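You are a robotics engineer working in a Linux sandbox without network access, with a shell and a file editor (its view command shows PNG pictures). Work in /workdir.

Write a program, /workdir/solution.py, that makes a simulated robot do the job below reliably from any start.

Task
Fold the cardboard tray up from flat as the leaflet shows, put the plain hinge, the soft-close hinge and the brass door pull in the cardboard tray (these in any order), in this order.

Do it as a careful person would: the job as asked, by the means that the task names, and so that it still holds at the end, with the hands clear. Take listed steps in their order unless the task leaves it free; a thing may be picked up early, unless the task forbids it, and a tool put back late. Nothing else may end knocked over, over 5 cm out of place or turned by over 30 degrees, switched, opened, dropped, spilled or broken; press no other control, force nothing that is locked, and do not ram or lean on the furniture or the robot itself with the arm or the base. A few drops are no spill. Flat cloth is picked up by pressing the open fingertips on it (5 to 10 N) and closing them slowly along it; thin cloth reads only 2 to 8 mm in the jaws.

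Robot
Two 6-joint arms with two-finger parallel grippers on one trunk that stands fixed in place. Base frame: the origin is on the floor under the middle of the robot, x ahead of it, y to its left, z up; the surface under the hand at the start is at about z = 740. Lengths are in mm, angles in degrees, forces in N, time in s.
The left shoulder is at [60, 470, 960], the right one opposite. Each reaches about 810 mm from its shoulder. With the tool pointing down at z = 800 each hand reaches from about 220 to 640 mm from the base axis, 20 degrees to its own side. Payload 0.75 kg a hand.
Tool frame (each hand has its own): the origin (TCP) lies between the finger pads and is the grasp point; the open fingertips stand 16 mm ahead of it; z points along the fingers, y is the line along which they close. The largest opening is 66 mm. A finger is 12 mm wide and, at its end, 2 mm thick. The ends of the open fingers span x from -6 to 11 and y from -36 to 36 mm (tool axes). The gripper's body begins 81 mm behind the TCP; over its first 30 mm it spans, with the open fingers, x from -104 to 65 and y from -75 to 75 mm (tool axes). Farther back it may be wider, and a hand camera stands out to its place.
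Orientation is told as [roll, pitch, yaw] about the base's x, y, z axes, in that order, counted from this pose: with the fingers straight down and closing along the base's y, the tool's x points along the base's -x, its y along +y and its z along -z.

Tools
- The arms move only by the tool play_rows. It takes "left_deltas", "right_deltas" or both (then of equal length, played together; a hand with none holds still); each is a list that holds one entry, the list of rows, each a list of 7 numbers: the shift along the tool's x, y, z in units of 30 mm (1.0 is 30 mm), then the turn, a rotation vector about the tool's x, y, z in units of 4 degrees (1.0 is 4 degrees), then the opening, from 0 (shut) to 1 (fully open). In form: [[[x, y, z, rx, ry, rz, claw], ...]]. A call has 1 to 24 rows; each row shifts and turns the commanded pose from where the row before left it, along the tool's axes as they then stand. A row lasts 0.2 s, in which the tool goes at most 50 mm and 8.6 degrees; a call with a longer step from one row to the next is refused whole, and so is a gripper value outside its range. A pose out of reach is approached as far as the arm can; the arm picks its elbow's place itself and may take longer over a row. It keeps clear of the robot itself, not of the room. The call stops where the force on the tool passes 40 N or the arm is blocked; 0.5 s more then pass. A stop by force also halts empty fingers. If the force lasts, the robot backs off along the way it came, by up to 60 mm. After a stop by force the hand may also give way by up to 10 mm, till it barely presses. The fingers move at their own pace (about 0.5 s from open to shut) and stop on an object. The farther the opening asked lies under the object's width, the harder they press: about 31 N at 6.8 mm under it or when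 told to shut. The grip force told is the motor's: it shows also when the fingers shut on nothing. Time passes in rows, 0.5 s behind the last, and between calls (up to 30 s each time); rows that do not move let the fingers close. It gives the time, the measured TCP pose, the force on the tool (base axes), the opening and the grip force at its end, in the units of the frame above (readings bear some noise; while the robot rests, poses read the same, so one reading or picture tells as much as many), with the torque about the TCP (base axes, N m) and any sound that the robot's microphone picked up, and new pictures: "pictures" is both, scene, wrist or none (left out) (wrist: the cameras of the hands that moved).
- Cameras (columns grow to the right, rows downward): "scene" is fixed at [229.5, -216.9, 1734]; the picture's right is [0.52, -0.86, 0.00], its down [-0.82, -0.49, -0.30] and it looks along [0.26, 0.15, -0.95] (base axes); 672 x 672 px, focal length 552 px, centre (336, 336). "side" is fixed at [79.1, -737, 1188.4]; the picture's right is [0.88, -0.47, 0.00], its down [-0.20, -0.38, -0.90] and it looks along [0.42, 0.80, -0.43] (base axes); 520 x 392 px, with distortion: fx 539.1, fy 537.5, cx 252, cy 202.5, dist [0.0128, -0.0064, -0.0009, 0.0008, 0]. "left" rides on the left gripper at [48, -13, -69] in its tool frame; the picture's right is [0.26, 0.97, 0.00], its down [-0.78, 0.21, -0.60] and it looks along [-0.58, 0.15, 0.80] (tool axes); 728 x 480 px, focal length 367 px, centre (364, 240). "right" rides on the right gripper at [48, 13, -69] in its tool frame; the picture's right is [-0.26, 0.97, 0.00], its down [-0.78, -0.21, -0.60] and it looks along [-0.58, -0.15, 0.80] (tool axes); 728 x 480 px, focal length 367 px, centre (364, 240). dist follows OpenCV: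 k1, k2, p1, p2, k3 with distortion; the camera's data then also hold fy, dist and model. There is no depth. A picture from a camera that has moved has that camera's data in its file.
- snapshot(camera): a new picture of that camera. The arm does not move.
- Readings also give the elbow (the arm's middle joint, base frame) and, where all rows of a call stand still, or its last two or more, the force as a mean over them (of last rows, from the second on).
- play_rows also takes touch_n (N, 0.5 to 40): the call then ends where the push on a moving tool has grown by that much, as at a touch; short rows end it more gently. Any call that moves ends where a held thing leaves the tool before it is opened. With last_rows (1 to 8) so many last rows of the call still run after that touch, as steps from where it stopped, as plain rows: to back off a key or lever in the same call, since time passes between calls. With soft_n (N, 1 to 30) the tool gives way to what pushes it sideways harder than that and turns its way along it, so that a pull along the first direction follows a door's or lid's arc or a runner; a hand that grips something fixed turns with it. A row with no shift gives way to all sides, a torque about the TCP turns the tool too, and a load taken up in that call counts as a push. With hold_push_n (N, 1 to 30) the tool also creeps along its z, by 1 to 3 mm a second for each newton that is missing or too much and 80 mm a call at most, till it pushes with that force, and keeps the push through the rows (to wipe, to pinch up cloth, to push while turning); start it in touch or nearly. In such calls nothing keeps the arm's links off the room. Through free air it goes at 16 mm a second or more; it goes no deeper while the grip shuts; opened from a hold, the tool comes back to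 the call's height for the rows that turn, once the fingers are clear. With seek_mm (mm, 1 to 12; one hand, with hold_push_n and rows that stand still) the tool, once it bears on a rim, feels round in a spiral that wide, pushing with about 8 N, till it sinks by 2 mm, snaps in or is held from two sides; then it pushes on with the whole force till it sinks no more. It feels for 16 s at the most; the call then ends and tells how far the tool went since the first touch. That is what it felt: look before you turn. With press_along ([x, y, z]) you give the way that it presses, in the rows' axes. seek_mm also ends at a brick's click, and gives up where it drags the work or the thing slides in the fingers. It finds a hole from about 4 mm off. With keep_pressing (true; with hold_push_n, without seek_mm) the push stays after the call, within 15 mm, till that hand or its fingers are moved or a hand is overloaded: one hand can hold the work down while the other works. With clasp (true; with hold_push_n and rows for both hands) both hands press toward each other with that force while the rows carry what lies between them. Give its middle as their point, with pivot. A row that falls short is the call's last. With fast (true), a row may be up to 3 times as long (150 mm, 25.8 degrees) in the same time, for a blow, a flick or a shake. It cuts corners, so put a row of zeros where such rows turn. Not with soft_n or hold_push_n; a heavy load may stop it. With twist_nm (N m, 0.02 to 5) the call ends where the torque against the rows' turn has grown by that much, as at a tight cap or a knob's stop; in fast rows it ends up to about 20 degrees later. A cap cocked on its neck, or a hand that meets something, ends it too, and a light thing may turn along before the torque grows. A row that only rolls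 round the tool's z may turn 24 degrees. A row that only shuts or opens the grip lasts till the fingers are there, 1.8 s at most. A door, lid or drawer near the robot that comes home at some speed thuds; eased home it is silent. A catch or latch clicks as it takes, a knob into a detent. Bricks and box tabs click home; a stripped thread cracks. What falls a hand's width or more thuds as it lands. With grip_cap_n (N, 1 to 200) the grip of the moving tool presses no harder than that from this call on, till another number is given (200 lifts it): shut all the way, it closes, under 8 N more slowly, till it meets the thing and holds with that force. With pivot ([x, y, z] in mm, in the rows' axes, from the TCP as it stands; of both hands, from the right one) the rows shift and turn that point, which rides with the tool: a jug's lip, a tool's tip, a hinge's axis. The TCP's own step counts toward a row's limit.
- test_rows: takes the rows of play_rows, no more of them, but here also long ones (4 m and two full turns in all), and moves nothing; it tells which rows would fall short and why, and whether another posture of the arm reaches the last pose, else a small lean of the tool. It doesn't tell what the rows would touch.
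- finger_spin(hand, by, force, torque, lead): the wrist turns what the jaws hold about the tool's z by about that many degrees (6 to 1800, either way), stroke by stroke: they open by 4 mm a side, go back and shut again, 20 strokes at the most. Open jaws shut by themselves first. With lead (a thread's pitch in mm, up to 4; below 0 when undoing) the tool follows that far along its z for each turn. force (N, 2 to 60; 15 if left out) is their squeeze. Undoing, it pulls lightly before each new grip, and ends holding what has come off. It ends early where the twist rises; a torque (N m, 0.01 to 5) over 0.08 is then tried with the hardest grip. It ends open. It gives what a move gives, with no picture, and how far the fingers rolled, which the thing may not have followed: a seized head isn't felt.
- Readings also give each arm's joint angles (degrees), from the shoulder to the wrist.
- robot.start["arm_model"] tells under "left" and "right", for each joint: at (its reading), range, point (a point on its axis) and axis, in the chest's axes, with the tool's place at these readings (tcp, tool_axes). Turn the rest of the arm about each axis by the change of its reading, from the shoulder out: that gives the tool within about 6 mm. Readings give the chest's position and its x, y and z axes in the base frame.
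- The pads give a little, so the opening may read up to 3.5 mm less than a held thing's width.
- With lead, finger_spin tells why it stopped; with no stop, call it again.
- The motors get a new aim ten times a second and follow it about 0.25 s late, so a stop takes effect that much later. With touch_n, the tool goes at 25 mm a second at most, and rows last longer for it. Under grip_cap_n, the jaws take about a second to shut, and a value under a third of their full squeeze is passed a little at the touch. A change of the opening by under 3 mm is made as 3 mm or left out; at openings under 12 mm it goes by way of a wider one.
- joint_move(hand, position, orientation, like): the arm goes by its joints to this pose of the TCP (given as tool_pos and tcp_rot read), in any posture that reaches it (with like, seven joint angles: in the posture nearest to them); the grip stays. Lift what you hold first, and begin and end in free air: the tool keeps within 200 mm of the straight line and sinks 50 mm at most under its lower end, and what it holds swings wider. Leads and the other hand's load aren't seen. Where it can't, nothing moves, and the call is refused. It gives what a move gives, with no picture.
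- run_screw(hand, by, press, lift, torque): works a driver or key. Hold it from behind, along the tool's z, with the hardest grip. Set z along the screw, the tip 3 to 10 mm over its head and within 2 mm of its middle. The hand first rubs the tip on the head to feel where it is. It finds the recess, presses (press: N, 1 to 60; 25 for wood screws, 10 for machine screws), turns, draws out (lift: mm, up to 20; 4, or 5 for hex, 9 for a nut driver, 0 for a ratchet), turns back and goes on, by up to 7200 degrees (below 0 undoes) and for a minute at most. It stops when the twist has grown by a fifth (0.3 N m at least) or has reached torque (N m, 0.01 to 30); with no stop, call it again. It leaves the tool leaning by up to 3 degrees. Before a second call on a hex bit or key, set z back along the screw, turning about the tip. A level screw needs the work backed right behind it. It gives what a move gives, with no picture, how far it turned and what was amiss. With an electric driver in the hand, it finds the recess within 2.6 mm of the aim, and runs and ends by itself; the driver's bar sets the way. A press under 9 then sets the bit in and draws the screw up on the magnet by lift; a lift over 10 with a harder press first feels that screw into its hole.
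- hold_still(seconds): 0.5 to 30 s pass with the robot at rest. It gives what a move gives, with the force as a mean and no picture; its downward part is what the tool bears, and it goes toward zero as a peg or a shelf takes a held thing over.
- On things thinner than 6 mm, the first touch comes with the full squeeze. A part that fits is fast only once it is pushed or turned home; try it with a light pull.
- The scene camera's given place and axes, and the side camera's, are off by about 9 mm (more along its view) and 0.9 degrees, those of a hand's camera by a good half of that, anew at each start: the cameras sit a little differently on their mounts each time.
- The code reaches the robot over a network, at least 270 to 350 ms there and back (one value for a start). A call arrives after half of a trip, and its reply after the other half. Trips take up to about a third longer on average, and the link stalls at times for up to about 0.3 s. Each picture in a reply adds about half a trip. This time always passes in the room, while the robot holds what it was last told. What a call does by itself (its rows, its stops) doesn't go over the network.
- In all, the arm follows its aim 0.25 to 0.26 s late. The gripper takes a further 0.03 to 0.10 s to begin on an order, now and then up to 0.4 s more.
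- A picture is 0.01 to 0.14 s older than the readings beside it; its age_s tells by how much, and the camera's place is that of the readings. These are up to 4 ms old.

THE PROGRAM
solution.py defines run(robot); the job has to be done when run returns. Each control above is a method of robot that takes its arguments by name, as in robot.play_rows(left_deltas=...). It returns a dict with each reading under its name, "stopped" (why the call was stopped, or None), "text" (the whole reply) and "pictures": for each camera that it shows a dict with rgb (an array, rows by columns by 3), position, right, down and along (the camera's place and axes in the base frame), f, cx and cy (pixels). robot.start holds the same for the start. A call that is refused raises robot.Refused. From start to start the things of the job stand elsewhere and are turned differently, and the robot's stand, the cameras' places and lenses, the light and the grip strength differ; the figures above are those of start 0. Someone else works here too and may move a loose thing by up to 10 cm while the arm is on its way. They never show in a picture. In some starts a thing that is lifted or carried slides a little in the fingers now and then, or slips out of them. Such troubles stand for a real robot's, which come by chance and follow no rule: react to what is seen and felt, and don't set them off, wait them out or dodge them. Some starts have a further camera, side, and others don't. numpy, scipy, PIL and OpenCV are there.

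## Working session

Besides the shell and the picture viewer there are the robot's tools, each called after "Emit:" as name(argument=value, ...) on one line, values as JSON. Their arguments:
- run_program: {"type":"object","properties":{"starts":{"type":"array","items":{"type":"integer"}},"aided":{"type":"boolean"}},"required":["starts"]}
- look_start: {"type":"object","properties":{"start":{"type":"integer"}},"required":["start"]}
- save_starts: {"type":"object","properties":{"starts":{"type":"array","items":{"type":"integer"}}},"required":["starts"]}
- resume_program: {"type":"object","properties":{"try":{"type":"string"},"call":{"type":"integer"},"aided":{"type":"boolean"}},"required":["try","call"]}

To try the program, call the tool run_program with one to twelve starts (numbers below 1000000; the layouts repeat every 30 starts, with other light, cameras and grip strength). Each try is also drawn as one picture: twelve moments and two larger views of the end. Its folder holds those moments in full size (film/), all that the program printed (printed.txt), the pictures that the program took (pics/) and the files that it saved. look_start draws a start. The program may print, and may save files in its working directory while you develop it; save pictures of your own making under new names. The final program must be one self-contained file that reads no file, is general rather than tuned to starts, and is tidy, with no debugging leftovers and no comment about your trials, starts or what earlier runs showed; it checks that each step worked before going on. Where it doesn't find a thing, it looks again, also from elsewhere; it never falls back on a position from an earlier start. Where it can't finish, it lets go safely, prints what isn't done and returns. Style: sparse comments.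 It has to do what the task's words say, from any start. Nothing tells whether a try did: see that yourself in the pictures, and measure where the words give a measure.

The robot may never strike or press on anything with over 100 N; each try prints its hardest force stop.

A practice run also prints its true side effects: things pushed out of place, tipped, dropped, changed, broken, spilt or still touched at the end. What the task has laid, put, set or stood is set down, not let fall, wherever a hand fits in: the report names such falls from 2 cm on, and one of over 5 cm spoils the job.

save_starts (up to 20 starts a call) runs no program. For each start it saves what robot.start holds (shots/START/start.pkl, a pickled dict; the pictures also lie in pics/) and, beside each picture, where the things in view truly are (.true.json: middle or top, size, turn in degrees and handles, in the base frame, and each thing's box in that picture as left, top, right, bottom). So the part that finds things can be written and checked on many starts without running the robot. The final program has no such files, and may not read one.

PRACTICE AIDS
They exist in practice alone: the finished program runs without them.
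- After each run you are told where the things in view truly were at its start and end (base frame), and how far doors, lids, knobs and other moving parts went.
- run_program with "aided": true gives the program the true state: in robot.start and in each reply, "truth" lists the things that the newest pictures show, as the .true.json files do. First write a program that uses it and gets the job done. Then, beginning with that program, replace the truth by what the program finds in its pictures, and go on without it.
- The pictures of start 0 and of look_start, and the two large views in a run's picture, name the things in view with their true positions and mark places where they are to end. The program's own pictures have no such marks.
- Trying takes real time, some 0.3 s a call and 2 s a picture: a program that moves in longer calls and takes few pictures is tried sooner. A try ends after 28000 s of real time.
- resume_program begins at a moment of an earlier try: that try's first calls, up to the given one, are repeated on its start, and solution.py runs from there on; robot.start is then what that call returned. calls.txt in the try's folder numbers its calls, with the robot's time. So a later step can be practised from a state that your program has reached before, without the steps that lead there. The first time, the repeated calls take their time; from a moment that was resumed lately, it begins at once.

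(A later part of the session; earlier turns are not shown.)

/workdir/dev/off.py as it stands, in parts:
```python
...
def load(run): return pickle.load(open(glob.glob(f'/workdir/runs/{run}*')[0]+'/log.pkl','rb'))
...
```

Emit:
run_program(starts=[2030,2031,2032,2033,2034,2035,2036,2037,2038,2039])

```text
start 2030: the program ran to its end; ended at 993 s after 363 calls; force stops 0; side effects: none; picture: runs/097_start2030/film.png
truly, at the start (base frame, mm): cardboard tray middle [414.0, 4.0, 741.0], turned -128.0 degrees; plain hinge middle [403.0, -423.0, 750.0], turned -154.0 degrees; cardboard tray inside top [417.0, 2.0, 742.0], turned -128.0 degrees; soft-close hinge middle [494.0, -300.0, 754.0], turned -158.0 degrees; brass door pull middle [345.0, 301.0, 754.0], turned 3.0 degrees; cardboard tray front wall middle [338.0, 65.0, 741.0], turned to 0.0 degrees (shut 90.0, open 0.0); cardboard tray left front ear middle [423.0, 170.0, 741.0], turned to 0.0 degrees (shut 90.0, open 0.0); cardboard tray left outer wall middle [496.0, 108.0, 741.0], turned to 0.0 degrees (shut 90.0, open 0.0); cardboard tray right front ear middle [255.0, -42.0, 741.0], turned to 0.0 degrees (shut 90.0, open 0.0); cardboard tray left wall top middle [513.0, 130.0, 741.0], turned to 0.0 degrees (shut 90.0, open 0.0); cardboard tray left inner wall middle [530.0, 152.0, 741.0], turned to 0.0 degrees (shut 90.0, open 0.0); cardboard tray right inner wall middle [297.0, -143.0, 741.0], turned to 0.0 degrees (shut 90.0, open 0.0); cardboard tray right outer wall middle [332.0, -99.0, 741.0], turned to 0.0 degrees (shut 90.0, open 0.0); cardboard tray right wall top middle [314.0, -121.0, 741.0], turned to 0.0 degrees (shut 90.0, open 0.0); cardboard tray back wall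 middle [490.0, -56.0, 741.0], turned to 0.0 degrees (shut 90.0, open 0.0); cardboard tray right back ear middle [405.0, -161.0, 741.0], turned to 0.0 degrees (shut 90.0, open 0.0)
truly, at the end (base frame, mm): cardboard tray middle [399.0, 0.0, 741.0], turned -99.0 degrees; plain hinge middle [390.0, -47.0, 752.0], turned 171.0 degrees; cardboard tray inside top [403.0, -1.0, 742.0], turned -99.0 degrees; soft-close hinge middle [404.0, 49.0, 756.0], turned 170.0 degrees; brass door pull middle [402.0, -2.0, 756.0], turned -9.0 degrees
truly, parts that move: cardboard tray front wall turns from 90 (shut) to 0 (open) degrees: 0 at the start, 0 to 146.8 on the way, 89.2 at the end; cardboard tray left front ear turns from 90 (shut) to 0 (open) degrees: 0 at the start, -23.4 to 150.4 on the way, 89.6 at the end; cardboard tray left outer wall turns from 90 (shut) to 0 (open) degrees: 0 at the start, -0.1 to 90.5 on the way, 89.5 at the end; cardboard tray right front ear turns from 90 (shut) to 0 (open) degrees: 0 at the start, -21.5 to 151.3 on the way, 89.6 at the end; cardboard tray left wall top turns from 90 (shut) to 0 (open) degrees: 0 at the start, -0.2 to 89.8 on the way, 88.1 at the end; cardboard tray left inner wall turns from 90 (shut) to 0 (open) degrees: 0 at the start, 0 to 130.7 on the way, 91.1 at the end; cardboard tray right inner wall turns from 90 (shut) to 0 (open) degrees: 0 at the start, 0 to 130.2 on the way, 92.7 at the end; cardboard tray right outer wall turns from 90 (shut) to 0 (open) degrees: 0 at the start, -0.1 to 90.5 on the way, 89.5 at the end
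The tray is folded and holds both hinges and the pull.

start 2031: the program ran to its end; ended at 998 s after 359 calls; force stops 0; side effects: none; picture: runs/097_start2031/film.png
truly, at the start (base frame, mm): cardboard tray middle [496.0, 96.0, 741.0], turned -119.0 degrees; plain hinge middle [406.0, -265.0, 750.0], turned -105.0 degrees; cardboard tray inside top [499.0, 94.0, 742.0], turned -119.0 degrees; soft-close hinge middle [649.0, -162.0, 754.0], turned 89.0 degrees; brass door pull middle [368.0, 345.0, 754.0], turned -32.0 degrees; cardboard tray right inner wall middle [405.0, -69.0, 741.0], turned to 0.0 degrees (shut 90.0, open 0.0); cardboard tray right wall top middle [418.0, -45.0, 741.0], turned to 0.0 degrees (shut 90.0, open 0.0); cardboard tray front wall middle [411.0, 143.0, 741.0], turned to 0.0 degrees (shut 90.0, open 0.0); cardboard tray right outer wall middle [432.0, -20.0, 741.0], turned to 0.0 degrees (shut 90.0, open 0.0); cardboard tray right back ear middle [514.0, -69.0, 741.0], turned to 0.0 degrees (shut 90.0, open 0.0); cardboard tray left front ear middle [478.0, 260.0, 741.0], turned to 0.0 degrees (shut 90.0, open 0.0); cardboard tray right front ear middle [347.0, 24.0, 741.0], turned to 0.0 degrees (shut 90.0, open 0.0); cardboard tray left outer wall middle [560.0, 211.0, 741.0], turned to 0.0 degrees (shut 90.0, open 0.0); cardboard tray left wall top middle [573.0, 236.0, 741.0], turned to 0.0 degrees (shut 90.0, open 0.0); cardboard tray left inner wall middle [587.0, 260.0, 741.0], turned to 0.0 degrees (shut 90.0, open 0.0); cardboard tray back wall middle [581.0, 49.0, 741.0], turned to -0.0 degrees (shut 90.0, open 0.0)
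truly, at the end (base frame, mm): cardboard tray middle [402.0, 9.0, 741.0], turned -100.0 degrees; plain hinge middle [388.0, -38.0, 752.0], turned 170.0 degrees; cardboard tray inside top [406.0, 9.0, 742.0], turned -100.0 degrees; soft-close hinge middle [408.0, 61.0, 756.0], turned -11.0 degrees; brass door pull middle [401.0, 20.0, 756.0], turned -11.0 degrees
truly, parts that move: cardboard tray right inner wall turns from 90 (shut) to 0 (open) degrees: 0 at the start, 0 to 128.6 on the way, 90.1 at the end; cardboard tray right wall top turns from 90 (shut) to 0 (open) degrees: 0 at the start, -0.1 to 90.5 on the way, 89.1 at the end; cardboard tray front wall turns from 90 (shut) to 0 (open) degrees: 0 at the start, 0 to 146.8 on the way, 89.3 at the end; cardboard tray right outer wall turns from 90 (shut) to 0 (open) degrees: 0 at the start, -0.1 to 90.5 on the way, 89.5 at the end; cardboard tray right back ear turns from 90 (shut) to 0 (open) degrees: 0 at the start, -18.9 to 150 on the way, 89.6 at the end; cardboard tray left front ear turns from 90 (shut) to 0 (open) degrees: 0 at the start, -22.6 to 151.2 on the way, 89.6 at the end; cardboard tray right front ear turns from 90 (shut) to 0 (open) degrees: 0 at the start, -21.5 to 151.5 on the way, 89.6 at the end; cardboard tray left outer wall turns from 90 (shut) to 0 (open) degrees: 0 at the start, -0.1 to 90.5 on the way, 89.5 at the end
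The tray is folded and holds both hinges and the pull.

start 2032: the program ran to its end; ended at 1028 s after 376 calls; force stops 0; side effects: none; picture: runs/097_start2032/film.png
truly, at the start (base frame, mm): cardboard tray middle [393.0, -15.0, 741.0], turned 68.0 degrees; plain hinge middle [352.0, -278.0, 750.0], turned 134.0 degrees; cardboard tray inside top [390.0, -13.0, 742.0], turned 68.0 degrees; soft-close hinge middle [601.0, -301.0, 754.0], turned -18.0 degrees; brass door pull middle [345.0, 375.0, 754.0], turned -136.0 degrees; cardboard tray right back ear middle [356.0, 146.0, 741.0], turned to 0.0 degrees (shut 90.0, open 0.0); cardboard tray left wall top middle [333.0, -163.0, 741.0], turned to 0.0 degrees (shut 90.0, open 0.0); cardboard tray left inner wall middle [322.0, -189.0, 741.0], turned to 0.0 degrees (shut 90.0, open 0.0); cardboard tray left outer wall middle [344.0, -137.0, 741.0], turned to 0.0 degrees (shut 90.0, open 0.0); cardboard tray left front ear middle [431.0, -176.0, 741.0], turned to 0.0 degrees (shut 90.0, open 0.0); cardboard tray back wall middle [303.0, 22.0, 741.0], turned to 0.0 degrees (shut 90.0, open 0.0); cardboard tray right outer wall middle [443.0, 107.0, 741.0], turned to 0.0 degrees (shut 90.0, open 0.0); cardboard tray right wall top middle [454.0, 134.0, 741.0], turned to 0.0 degrees (shut 90.0, open 0.0); cardboard tray right inner wall middle [464.0, 159.0, 741.0], turned to 0.0 degrees (shut 90.0, open 0.0); cardboard tray left back ear middle [254.0, -104.0, 741.0], turned to 0.0 degrees (shut 90.0, open 0.0); cardboard tray front wall middle [483.0, -51.0, 741.0], turned to 0.0 degrees (shut 90.0, open 0.0)
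truly, at the end (base frame, mm): cardboard tray middle [409.0, -8.0, 741.0], turned 81.0 degrees; plain hinge middle [396.0, -57.0, 752.0], turned 171.0 degrees; cardboard tray inside top [405.0, -7.0, 742.0], turned 81.0 degrees; soft-close hinge middle [418.0, 40.0, 756.0], turned -9.0 degrees; brass door pull middle [410.0, -8.0, 756.0], turned 171.0 degrees
truly, parts that move: cardboard tray right back ear turns from 90 (shut) to 0 (open) degrees: 0 at the start, -14.8 to 151.8 on the way, 89.6 at the end; cardboard tray left wall top turns from 90 (shut) to 0 (open) degrees: 0 at the start, -0.3 to 95.8 on the way, 94.4 at the end; cardboard tray left inner wall turns from 90 (shut) to 0 (open) degrees: 0 at the start, 0 to 107.4 on the way, 84.8 at the end; cardboard tray left outer wall turns from 90 (shut) to 0 (open) degrees: 0 at the start, -0.1 to 90.5 on the way, 89.5 at the end; cardboard tray left front ear turns from 90 (shut) to 0 (open) degrees: 0 at the start, -23.4 to 151.1 on the way, 89.6 at the end; cardboard tray back wall turns from 90 (shut) to 0 (open) degrees: 0 at the start, 0 to 143.7 on the way, 89.3 at the end; cardboard tray right outer wall turns from 90 (shut) to 0 (open) degrees: 0 at the start, -0.1 to 90.5 on the way, 89.5 at the end; cardboard tray right wall top turns from 90 (shut) to 0 (open) degrees: 0 at the start, -0.3 to 99.4 on the way, 94.8 at the end
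fold_ears: the left hand cannot reach [529. 117. 822.]
The tray is folded and holds both hinges and the pull.

start 2033: the program ran to its end; ended at 950 s after 343 calls; force stops 0; side effects: none; picture: runs/097_start2033/film.png
truly, at the start (base frame, mm): cardboard tray middle [482.0, 45.0, 741.0], turned 69.0 degrees; plain hinge middle [408.0, -333.0, 750.0], turned 156.0 degrees; cardboard tray inside top [478.0, 46.0, 742.0], turned 69.0 degrees; soft-close hinge middle [542.0, -381.0, 754.0], turned -155.0 degrees; brass door pull middle [402.0, 422.0, 754.0], turned 15.0 degrees; cardboard tray back wall middle [391.0, 80.0, 741.0], turned to 0.0 degrees (shut 90.0, open 0.0); cardboard tray left inner wall middle [414.0, -130.0, 741.0], turned to 0.0 degrees (shut 90.0, open 0.0); cardboard tray right back ear middle [442.0, 206.0, 741.0], turned to 0.0 degrees (shut 90.0, open 0.0); cardboard tray left back ear middle [344.0, -46.0, 741.0], turned to 0.0 degrees (shut 90.0, open 0.0); cardboard tray left wall top middle [424.0, -104.0, 741.0], turned to 0.0 degrees (shut 90.0, open 0.0); cardboard tray left outer wall middle [434.0, -78.0, 741.0], turned to 0.0 degrees (shut 90.0, open 0.0); cardboard tray right outer wall middle [530.0, 168.0, 741.0], turned to 0.0 degrees (shut 90.0, open 0.0); cardboard tray left front ear middle [522.0, -115.0, 741.0], turned to 0.0 degrees (shut 90.0, open 0.0); cardboard tray right wall top middle [540.0, 195.0, 741.0], turned to 0.0 degrees (shut 90.0, open 0.0); cardboard tray right inner wall middle [550.0, 221.0, 741.0], turned to 0.0 degrees (shut 90.0, open 0.0); cardboard tray front wall middle [573.0, 10.0, 741.0], turned to 0.0 degrees (shut 90.0, open 0.0)
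truly, at the end (base frame, mm): cardboard tray middle [404.0, -2.0, 741.0], turned 79.0 degrees; plain hinge middle [395.0, -47.0, 752.0], turned 169.0 degrees; cardboard tray inside top [400.0, -1.0, 742.0], turned 79.0 degrees; soft-close hinge middle [412.0, 50.0, 756.0], turned 169.0 degrees; brass door pull middle [405.0, 1.0, 756.0], turned -11.0 degrees
truly, parts that move: cardboard tray back wall turns from 90 (shut) to 0 (open) degrees: 0 at the start, 0 to 146.7 on the way, 89.2 at the end; cardboard tray left inner wall turns from 90 (shut) to 0 (open) degrees: 0 at the start, 0 to 108.5 on the way, 85.3 at the end; cardboard tray right back ear turns from 90 (shut) to 0 (open) degrees: 0 at the start, -23.1 to 151 on the way, 89.6 at the end; cardboard tray left back ear turns from 90 (shut) to 0 (open) degrees: 0 at the start, -21.2 to 151.4 on the way, 89.6 at the end; cardboard tray left wall top turns from 90 (shut) to 0 (open) degrees: 0 at the start, -0.3 to 95.3 on the way, 93.9 at the end; cardboard tray left outer wall turns from 90 (shut) to 0 (open) degrees: 0 at the start, -0.1 to 90.5 on the way, 89.5 at the end; cardboard tray right outer wall turns from 90 (shut) to 0 (open) degrees: 0 at the start, -0.1 to 90.5 on the way, 89.5 at the end; cardboard tray left front ear turns from 90 (shut) to 0 (open) degrees: 0 at the start, -20.2 to 150.4 on the way, 89.6 at the end
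The tray is folded and holds both hinges and the pull.

start 2034: the program ran to its end; ended at 1046 s after 376 calls; force stops 0; side effects: none; picture: runs/097_start2034/film.png
truly, at the start (base frame, mm): cardboard tray middle [490.0, -72.0, 741.0], turned -92.0 degrees; plain hinge middle [468.0, -331.0, 750.0], turned 129.0 degrees; cardboard tray inside top [494.0, -72.0, 742.0], turned -92.0 degrees; soft-close hinge middle [722.0, -201.0, 754.0], turned 41.0 degrees; brass door pull middle [439.0, 322.0, 754.0], turned -58.0 degrees; cardboard tray right front ear middle [389.0, -204.0, 741.0], turned to 0.0 degrees (shut 90.0, open 0.0); cardboard tray right wall top middle [483.0, -232.0, 741.0], turned to 0.0 degrees (shut 90.0, open 0.0); cardboard tray right outer wall middle [484.0, -204.0, 741.0], turned to 0.0 degrees (shut 90.0, open 0.0); cardboard tray right inner wall middle [482.0, -260.0, 741.0], turned to 0.0 degrees (shut 90.0, open 0.0); cardboard tray front wall middle [393.0, -68.0, 741.0], turned to 0.0 degrees (shut 90.0, open 0.0); cardboard tray left front ear middle [399.0, 66.0, 741.0], turned to 0.0 degrees (shut 90.0, open 0.0); cardboard tray right back ear middle [580.0, -211.0, 741.0], turned to 0.0 degrees (shut 90.0, open 0.0); cardboard tray left inner wall middle [497.0, 116.0, 741.0], turned to 0.0 degrees (shut 90.0, open 0.0); cardboard tray left wall top middle [496.0, 88.0, 741.0], turned to 0.0 degrees (shut 90.0, open 0.0); cardboard tray left outer wall middle [495.0, 60.0, 741.0], turned to 0.0 degrees (shut 90.0, open 0.0); cardboard tray back wall middle [587.0, -76.0, 741.0], turned to 0.0 degrees (shut 90.0, open 0.0)
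truly, at the end (base frame, mm): cardboard tray middle [409.0, 7.0, 741.0], turned -99.0 degrees; plain hinge middle [403.0, -43.0, 752.0], turned 173.0 degrees; cardboard tray inside top [413.0, 6.0, 742.0], turned -99.0 degrees; soft-close hinge middle [418.0, 56.0, 756.0], turned -9.0 degrees; brass door pull middle [412.0, 8.0, 756.0], turned -8.0 degrees
truly, parts that move: cardboard tray right front ear turns from 90 (shut) to 0 (open) degrees: 0 at the start, -20.2 to 151.4 on the way, 89.6 at the end; cardboard tray right wall top turns from 90 (shut) to 0 (open) degrees: 0 at the start, -0.1 to 89.8 on the way, 88.3 at the end; cardboard tray right outer wall turns from 90 (shut) to 0 (open) degrees: 0 at the start, -0.1 to 90.5 on the way, 89.5 at the end; cardboard tray right inner wall turns from 90 (shut) to 0 (open) degrees: 0 at the start, 0 to 131.8 on the way, 90.9 at the end; cardboard tray front wall turns from 90 (shut) to 0 (open) degrees: 0 at the start, 0 to 146.3 on the way, 89.3 at the end; cardboard tray left front ear turns from 90 (shut) to 0 (open) degrees: 0 at the start, -22 to 150.6 on the way, 89.6 at the end; cardboard tray right back ear turns from 90 (shut) to 0 (open) degrees: 0 at the start, -16.6 to 152.1 on the way, 89.6 at the end; cardboard tray left inner wall turns from 90 (shut) to 0 (open) degrees: 0 at the start, 0 to 128.8 on the way, 90.7 at the end
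pack: the fingers came down on the hinge
The tray is folded and holds both hinges and the pull.

start 2035: the program ran to its end; ended at 986 s after 353 calls; force stops 0; side effects: none; picture: runs/097_start2035/film.png
truly, at the start (base frame, mm): cardboard tray middle [505.0, 27.0, 741.0], turned -87.0 degrees; plain hinge middle [422.0, -342.0, 750.0], turned 73.0 degrees; cardboard tray inside top [509.0, 28.0, 742.0], turned -87.0 degrees; soft-close hinge middle [578.0, -353.0, 754.0], turned 36.0 degrees; brass door pull middle [541.0, 306.0, 754.0], turned -169.0 degrees; cardboard tray left front ear middle [402.0, 157.0, 741.0], turned to 0.0 degrees (shut 90.0, open 0.0); cardboard tray left outer wall middle [498.0, 159.0, 741.0], turned to 0.0 degrees (shut 90.0, open 0.0); cardboard tray left wall top middle [496.0, 187.0, 741.0], turned to 0.0 degrees (shut 90.0, open 0.0); cardboard tray left inner wall middle [495.0, 215.0, 741.0], turned to 0.0 degrees (shut 90.0, open 0.0); cardboard tray front wall middle [408.0, 22.0, 741.0], turned to 0.0 degrees (shut 90.0, open 0.0); cardboard tray right front ear middle [417.0, -113.0, 741.0], turned to 0.0 degrees (shut 90.0, open 0.0); cardboard tray left back ear middle [593.0, 168.0, 741.0], turned to 0.0 degrees (shut 90.0, open 0.0); cardboard tray back wall middle [602.0, 33.0, 741.0], turned to 0.0 degrees (shut 90.0, open 0.0); cardboard tray right wall top middle [514.0, -133.0, 741.0], turned to 0.0 degrees (shut 90.0, open 0.0); cardboard tray right outer wall middle [512.0, -104.0, 741.0], turned to 0.0 degrees (shut 90.0, open 0.0); cardboard tray right inner wall middle [515.0, -161.0, 741.0], turned to 0.0 degrees (shut 90.0, open 0.0)
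truly, at the end (base frame, mm): cardboard tray middle [393.0, 6.0, 741.0], turned -99.0 degrees; plain hinge middle [383.0, -43.0, 752.0], turned -10.0 degrees; cardboard tray inside top [397.0, 5.0, 742.0], turned -99.0 degrees; soft-close hinge middle [401.0, 53.0, 756.0], turned -10.0 degrees; brass door pull middle [394.0, 7.0, 756.0], turned 171.0 degrees
truly, parts that move: cardboard tray left front ear turns from 90 (shut) to 0 (open) degrees: 0 at the start, -25.3 to 150.8 on the way, 89.6 at the end; cardboard tray left outer wall turns from 90 (shut) to 0 (open) degrees: 0 at the start, -0.1 to 90.5 on the way, 89.5 at the end; cardboard tray left wall top turns from 90 (shut) to 0 (open) degrees: 0 at the start, -0.2 to 89.2 on the way, 87.5 at the end; cardboard tray left inner wall turns from 90 (shut) to 0 (open) degrees: 0 at the start, 0 to 128.7 on the way, 91.7 at the end; cardboard tray front wall turns from 90 (shut) to 0 (open) degrees: 0 at the start, 0 to 147.8 on the way, 89.2 at the end; cardboard tray right front ear turns from 90 (shut) to 0 (open) degrees: 0 at the start, -24.7 to 151 on the way, 89.6 at the end; cardboard tray left back ear turns from 90 (shut) to 0 (open) degrees: 0 at the start, -16.8 to 150.6 on the way, 89.6 at the end; cardboard tray back wall turns from 90 (shut) to 0 (open) degrees: 0 at the start, 0 to 145.5 on the way, 89.2 at the end
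The tray is folded and holds both hinges and the pull.

start 2036: the program ran to its end; ended at 930 s after 335 calls; force stops 0; side effects: none; picture: runs/097_start2036/film.png
truly, at the start (base frame, mm): cardboard tray middle [368.0, -124.0, 741.0], turned 100.0 degrees; plain hinge middle [417.0, -429.0, 750.0], turned 133.0 degrees; cardboard tray inside top [364.0, -125.0, 742.0], turned 100.0 degrees; soft-close hinge middle [616.0, -349.0, 754.0], turned 18.0 degrees; brass door pull middle [561.0, 311.0, 754.0], turned 139.0 degrees; cardboard tray right wall top middle [341.0, 34.0, 741.0], turned to 0.0 degrees (shut 90.0, open 0.0); cardboard tray right inner wall middle [337.0, 61.0, 741.0], turned to 0.0 degrees (shut 90.0, open 0.0); cardboard tray right outer wall middle [346.0, 6.0, 741.0], turned to 0.0 degrees (shut 90.0, open 0.0); cardboard tray right front ear middle [440.0, 25.0, 741.0], turned to 0.0 degrees (shut 90.0, open 0.0); cardboard tray left inner wall middle [399.0, -310.0, 741.0], turned to 0.0 degrees (shut 90.0, open 0.0); cardboard tray left wall top middle [394.0, -282.0, 741.0], turned to 0.0 degrees (shut 90.0, open 0.0); cardboard tray right back ear middle [251.0, -7.0, 741.0], turned to 0.0 degrees (shut 90.0, open 0.0); cardboard tray left outer wall middle [390.0, -254.0, 741.0], turned to 0.0 degrees (shut 90.0, open 0.0); cardboard tray left front ear middle [485.0, -242.0, 741.0], turned to 0.0 degrees (shut 90.0, open 0.0); cardboard tray left back ear middle [296.0, -273.0, 741.0], turned to 0.0 degrees (shut 90.0, open 0.0); cardboard tray front wall middle [464.0, -108.0, 741.0], turned to 0.0 degrees (shut 90.0, open 0.0)
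truly, at the end (base frame, mm): cardboard tray middle [403.0, -1.0, 741.0], turned 80.0 degrees; plain hinge middle [398.0, -51.0, 752.0], turned 170.0 degrees; cardboard tray inside top [399.0, 0.0, 742.0], turned 80.0 degrees; soft-close hinge middle [410.0, 45.0, 756.0], turned -10.0 degrees; brass door pull middle [404.0, -2.0, 756.0], turned 170.0 degrees
truly, parts that move: cardboard tray right wall top turns from 90 (shut) to 0 (open) degrees: 0 at the start, -0.2 to 99.6 on the way, 95.4 at the end; cardboard tray right inner wall turns from 90 (shut) to 0 (open) degrees: 0 at the start, 0 to 110.4 on the way, 83.8 at the end; cardboard tray right outer wall turns from 90 (shut) to 0 (open) degrees: 0 at the start, -0.1 to 90.5 on the way, 89.5 at the end; cardboard tray right front ear turns from 90 (shut) to 0 (open) degrees: 0 at the start, -16.9 to 151.2 on the way, 89.6 at the end; cardboard tray left inner wall turns from 90 (shut) to 0 (open) degrees: 0 at the start, 0 to 107.9 on the way, 86.9 at the end; cardboard tray left wall top turns from 90 (shut) to 0 (open) degrees: 0 at the start, -0.1 to 93.7 on the way, 92.3 at the end; cardboard tray right back ear turns from 90 (shut) to 0 (open) degrees: 0 at the start, -16.7 to 150.8 on the way, 89.6 at the end; cardboard tray left outer wall turns from 90 (shut) to 0 (open) degrees: 0 at the start, -0.1 to 90.5 on the way, 89.5 at the end
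The tray is folded and holds both hinges and the pull.

start 2037: the program ran to its end; ended at 1023 s after 387 calls; force stops 0; side effects: none; picture: runs/097_start2037/film.png
truly, at the start (base frame, mm): cardboard tray middle [426.0, -88.0, 741.0], turned 105.0 degrees; plain hinge middle [349.0, -348.0, 750.0], turned -56.0 degrees; cardboard tray inside top [422.0, -89.0, 742.0], turned 105.0 degrees; soft-close hinge middle [532.0, -454.0, 754.0], turned 99.0 degrees; brass door pull middle [477.0, 390.0, 754.0], turned 2.0 degrees; cardboard tray right wall top middle [384.0, 67.0, 741.0], turned to 0.0 degrees (shut 90.0, open 0.0); cardboard tray right inner wall middle [377.0, 94.0, 741.0], turned to 0.0 degrees (shut 90.0, open 0.0); cardboard tray right outer wall middle [391.0, 39.0, 741.0], turned to 0.0 degrees (shut 90.0, open 0.0); cardboard tray right back ear middle [298.0, 18.0, 741.0], turned to 0.0 degrees (shut 90.0, open 0.0); cardboard tray right front ear middle [483.0, 67.0, 741.0], turned to 0.0 degrees (shut 90.0, open 0.0); cardboard tray back wall middle [332.0, -113.0, 741.0], turned to 0.0 degrees (shut 90.0, open 0.0); cardboard tray left back ear middle [368.0, -243.0, 741.0], turned to 0.0 degrees (shut 90.0, open 0.0); cardboard tray left inner wall middle [474.0, -270.0, 741.0], turned to 0.0 degrees (shut 90.0, open 0.0); cardboard tray left wall top middle [467.0, -243.0, 741.0], turned to 0.0 degrees (shut 90.0, open 0.0); cardboard tray left outer wall middle [460.0, -216.0, 741.0], turned to 0.0 degrees (shut 90.0, open 0.0); cardboard tray front wall middle [519.0, -63.0, 741.0], turned to 0.0 degrees (shut 90.0, open 0.0)
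truly, at the end (base frame, mm): cardboard tray middle [396.0, 4.0, 741.0], turned 82.0 degrees; plain hinge middle [387.0, -46.0, 752.0], turned -9.0 degrees; cardboard tray inside top [392.0, 5.0, 742.0], turned 82.0 degrees; soft-close hinge middle [398.0, 56.0, 756.0], turned 171.0 degrees; brass door pull middle [397.0, 4.0, 756.0], turned -8.0 degrees
truly, parts that move: cardboard tray right wall top turns from 90 (shut) to 0 (open) degrees: 0 at the start, -0.1 to 90.3 on the way, 88.6 at the end; cardboard tray right inner wall turns from 90 (shut) to 0 (open) degrees: 0 at the start, 0 to 130.1 on the way, 90.6 at the end; cardboard tray right outer wall turns from 90 (shut) to 0 (open) degrees: 0 at the start, -0.1 to 90.5 on the way, 89.5 at the end; cardboard tray right back ear turns from 90 (shut) to 0 (open) degrees: 0 at the start, -18.9 to 151.2 on the way, 89.6 at the end; cardboard tray right front ear turns from 90 (shut) to 0 (open) degrees: 0 at the start, -21.9 to 150.4 on the way, 89.6 at the end; cardboard tray back wall turns from 90 (shut) to 0 (open) degrees: 0 at the start, 0 to 145.2 on the way, 89.2 at the end; cardboard tray left back ear turns from 90 (shut) to 0 (open) degrees: 0 at the start, -16.8 to 151.2 on the way, 89.6 at the end; cardboard tray left inner wall turns from 90 (shut) to 0 (open) degrees: 0 at the start, 0 to 131.1 on the way, 91.8 at the end
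calibrate: the left fingers do not show against the card
make_room: stopped in row 6 (right hand): the held thing left the tool
pack: stopped in row 6 (right hand): the held thing left the tool
The tray is folded and holds both hinges and the pull.

start 2038: the program ran to its end; ended at 985 s after 368 calls; force stops 0; side effects: none; picture: runs/097_start2038/film.png
truly, at the start (base frame, mm): cardboard tray middle [504.0, 21.0, 741.0], turned 82.0 degrees; plain hinge middle [319.0, -236.0, 750.0], turned 180.0 degrees; cardboard tray inside top [500.0, 22.0, 742.0], turned 82.0 degrees; soft-close hinge middle [600.0, -259.0, 754.0], turned -127.0 degrees; brass door pull middle [414.0, 286.0, 754.0], turned -178.0 degrees; cardboard tray right back ear middle [428.0, 168.0, 741.0], turned to 0.0 degrees (shut 90.0, open 0.0); cardboard tray back wall middle [408.0, 35.0, 741.0], turned to 0.0 degrees (shut 90.0, open 0.0); cardboard tray right outer wall middle [522.0, 152.0, 741.0], turned to 0.0 degrees (shut 90.0, open 0.0); cardboard tray right wall top middle [526.0, 180.0, 741.0], turned to 0.0 degrees (shut 90.0, open 0.0); cardboard tray right inner wall middle [530.0, 208.0, 741.0], turned to 0.0 degrees (shut 90.0, open 0.0); cardboard tray left back ear middle [391.0, -99.0, 741.0], turned to 0.0 degrees (shut 90.0, open 0.0); cardboard tray left wall top middle [482.0, -137.0, 741.0], turned to 0.0 degrees (shut 90.0, open 0.0); cardboard tray left inner wall middle [478.0, -165.0, 741.0], turned to 0.0 degrees (shut 90.0, open 0.0); cardboard tray left outer wall middle [486.0, -109.0, 741.0], turned to 0.0 degrees (shut 90.0, open 0.0); cardboard tray right front ear middle [617.0, 142.0, 741.0], turned to 0.0 degrees (shut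 90.0, open 0.0); cardboard tray front wall middle [600.0, 8.0, 741.0], turned to 0.0 degrees (shut 90.0, open 0.0)
truly, at the end (base frame, mm): cardboard tray middle [405.0, 6.0, 741.0], turned 80.0 degrees; plain hinge middle [396.0, -43.0, 752.0], turned 170.0 degrees; cardboard tray inside top [401.0, 7.0, 742.0], turned 80.0 degrees; soft-close hinge middle [413.0, 52.0, 756.0], turned 171.0 degrees; brass door pull middle [411.0, 7.0, 756.0], turned 170.0 degrees
truly, parts that move: cardboard tray right back ear turns from 90 (shut) to 0 (open) degrees: 0 at the start, -22 to 150.8 on the way, 89.6 at the end; cardboard tray back wall turns from 90 (shut) to 0 (open) degrees: 0 at the start, 0 to 146.5 on the way, 89.2 at the end; cardboard tray right outer wall turns from 90 (shut) to 0 (open) degrees: 0 at the start, -0.1 to 90.5 on the way, 89.5 at the end; cardboard tray right wall top turns from 90 (shut) to 0 (open) degrees: 0 at the start, -0.2 to 89.7 on the way, 88 at the end; cardboard tray right inner wall turns from 90 (shut) to 0 (open) degrees: 0 at the start, 0 to 138.3 on the way, 91.2 at the end; cardboard tray left back ear turns from 90 (shut) to 0 (open) degrees: 0 at the start, -20.7 to 150.7 on the way, 89.6 at the end; cardboard tray left wall top turns from 90 (shut) to 0 (open) degrees: 0 at the start, -0.1 to 95.9 on the way, 91.5 at the end; cardboard tray left inner wall turns from 90 (shut) to 0 (open) degrees: 0 at the start, 0 to 109.7 on the way, 87.7 at the end
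The tray is folded and holds both hinges and the pull.

start 2039: the program ran to its end; ended at 1072 s after 402 calls; force stops 0; side effects: none; picture: runs/097_start2039/film.png
truly, at the start (base frame, mm): cardboard tray middle [422.0, 7.0, 741.0], turned -76.0 degrees; plain hinge middle [464.0, -287.0, 750.0], turned 74.0 degrees; cardboard tray inside top [426.0, 8.0, 742.0], turned -76.0 degrees; soft-close hinge middle [575.0, -320.0, 754.0], turned 84.0 degrees; brass door pull middle [360.0, 385.0, 754.0], turned 105.0 degrees; cardboard tray right front ear middle [361.0, -146.0, 741.0], turned to 0.0 degrees (shut 90.0, open 0.0); cardboard tray left front ear middle [297.0, 116.0, 741.0], turned to 0.0 degrees (shut 90.0, open 0.0); cardboard tray front wall middle [328.0, -16.0, 741.0], turned to 0.0 degrees (shut 90.0, open 0.0); cardboard tray left outer wall middle [391.0, 136.0, 741.0], turned to 0.0 degrees (shut 90.0, open 0.0); cardboard tray left wall top middle [384.0, 163.0, 741.0], turned to 0.0 degrees (shut 90.0, open 0.0); cardboard tray right outer wall middle [454.0, -121.0, 741.0], turned to 0.0 degrees (shut 90.0, open 0.0); cardboard tray right wall top middle [460.0, -148.0, 741.0], turned to 0.0 degrees (shut 90.0, open 0.0); cardboard tray right inner wall middle [467.0, -175.0, 741.0], turned to 0.0 degrees (shut 90.0, open 0.0); cardboard tray left inner wall middle [378.0, 190.0, 741.0], turned to 0.0 degrees (shut 90.0, open 0.0); cardboard tray left back ear middle [483.0, 161.0, 741.0], turned to 0.0 degrees (shut 90.0, open 0.0); cardboard tray right back ear middle [547.0, -101.0, 741.0], turned to 0.0 degrees (shut 90.0, open 0.0)
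truly, at the end (base frame, mm): cardboard tray middle [407.0, 4.0, 741.0], turned -98.0 degrees; plain hinge middle [401.0, -45.0, 752.0], turned -8.0 degrees; cardboard tray inside top [411.0, 3.0, 742.0], turned -98.0 degrees; soft-close hinge middle [411.0, 52.0, 756.0], turned -11.0 degrees; brass door pull middle [407.0, 5.0, 756.0], turned 172.0 degrees
truly, parts that move: cardboard tray right front ear turns from 90 (shut) to 0 (open) degrees: 0 at the start, -19.2 to 151.7 on the way, 89.6 at the end; cardboard tray left front ear turns from 90 (shut) to 0 (open) degrees: 0 at the start, -20.6 to 151.6 on the way, 89.6 at the end; cardboard tray front wall turns from 90 (shut) to 0 (open) degrees: 0 at the start, -0.1 to 146 on the way, 89.2 at the end; cardboard tray left outer wall turns from 90 (shut) to 0 (open) degrees: 0 at the start, -0.1 to 90.5 on the way, 89.5 at the end; cardboard tray left wall top turns from 90 (shut) to 0 (open) degrees: 0 at the start, -0.2 to 87.7 on the way, 86.1 at the end; cardboard tray right outer wall turns from 90 (shut) to 0 (open) degrees: 0 at the start, -0.1 to 90.5 on the way, 89.5 at the end; cardboard tray right wall top turns from 90 (shut) to 0 (open) degrees: 0 at the start, -0.1 to 91.8 on the way, 90.4 at the end; cardboard tray right inner wall turns from 90 (shut) to 0 (open) degrees: 0 at the start, 0 to 132.2 on the way, 88.8 at the end
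calibrate: the blank was moved
make_room: stopped in row 5 (right hand): the held thing left the tool
The tray is folded and holds both hinges and the pull.
```

```bash
cd /workdir; cmp solution.py runs/097_start2039/solution.py && echo same; python3 - <<'E'
import glob,cv2,numpy as np,json
tiles=[]
for s in range(2030,2040):
    d=f'runs/097_start{s}'
    p=sorted(glob.glob(d+'/pics/*_scene.png'))[-1]
    j=json.load(open(p[:-4]+'.json'))
    im=cv2.imread(p)
    c=np.array([403,3,760.])-np.array(j['position'])
    u=j['cx']+j['f']*c@np.array(j['right'])/(c@np.array(j['along'])); v=j['cy']+j['f']*c@np.array(j['down'])/(c@np.array(j['along']))
    t=cv2.getRectSubPix(im,(180,180),(float(u),float(v)))
    t=cv2.resize(t,(320,320),interpolation=cv2.INTER_CUBIC)
    cv2.putText(t,str(s),(5,20),0,0.7,(255,255,255),2)
    tiles.append(t)
cv2.imwrite('dev/ends.png',np.vstack([np.hstack(tiles[:5]),np.hstack(tiles[5:])]))
E
grep -n "#" solution.py; grep -n "print(" solution.py; grep -n "^import\|^from" solution.py
```

```text
same
69:# ---------------------------------------------------------------- arms
73:STIFFNESS = np.array([43, 265, 227, 12, 60, 10.4])  # N m / rad
281:# ---------------------------------------------------------------- the tray's shape
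366:# ---------------------------------------------------------------- pictures
568:# ---------------------------------------------------------------- the hinges and the pull
660:# ---------------------------------------------------------------- calibration
762:# ---------------------------------------------------------------- the work station
766:# Fingertip's x, y and height from the middle of the blank's end; lean across and inward; spin.
903:# ---------------------------------------------------------------- folding
1105:        # Raising a wall can leave its ears splayed, so the fingers come down a little to the outside.
1184:            # The finger goes deep and closes while rising, which keeps the tabs from jamming on the floor.
1187:            # The outer wall must be upright before the inner one meets the ears, or it drags them in under it.
1355:# ---------------------------------------------------------------- handling the hinges and the pull
1362:# Leans of the hand along a thing and across it, the mildest first.
1604:# ---------------------------------------------------------------- the job
1642:            print(f"{step.__name__}: {setback}")
1675:        print("The tray is folded and holds both hinges and the pull.")
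1680:        print(f"Stopped, as {reason}. Not done: {', '.join(undone) or 'the last check'}.")
6:import collections
7:import contextlib
8:import itertools
9:import re
11:import cv2
12:import numpy as np
13:from scipy.optimize import least_squares
14:from scipy.spatial.transform import Rotation
```

View /workdir/dev/ends.png

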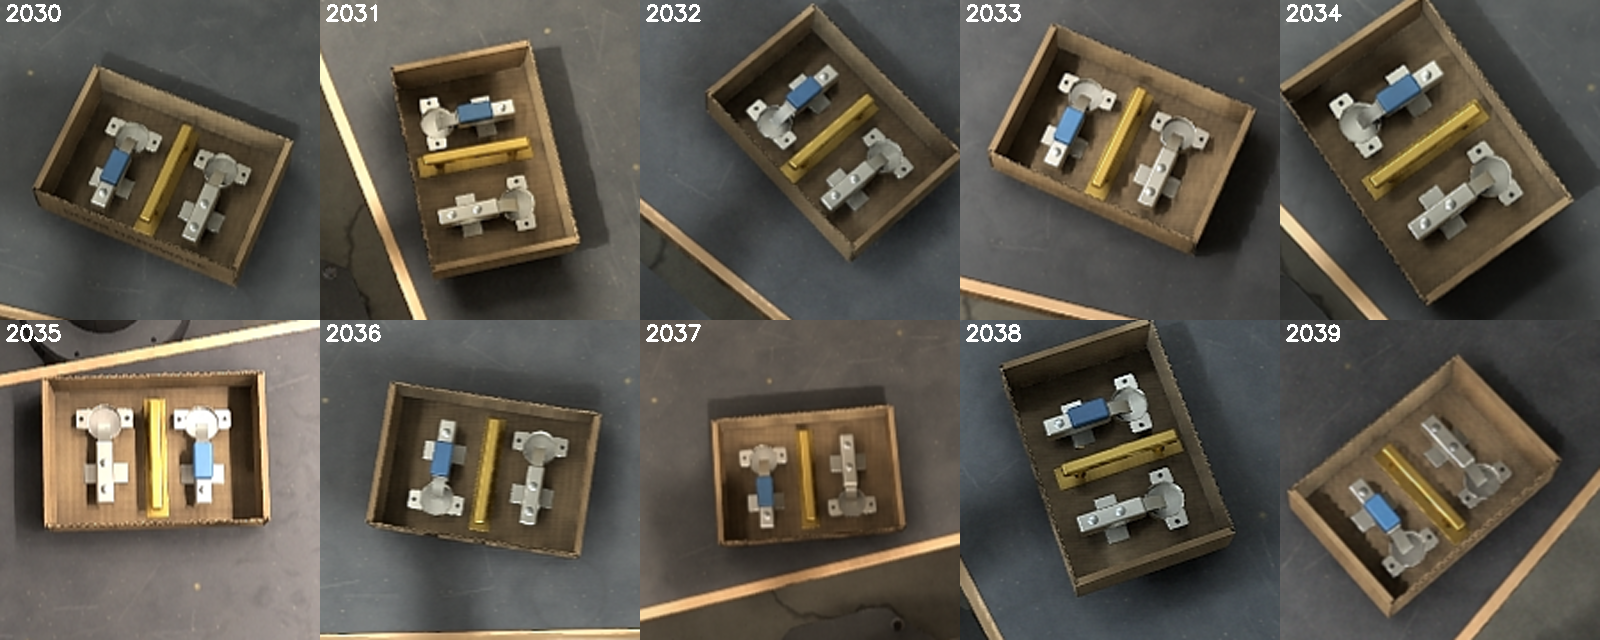

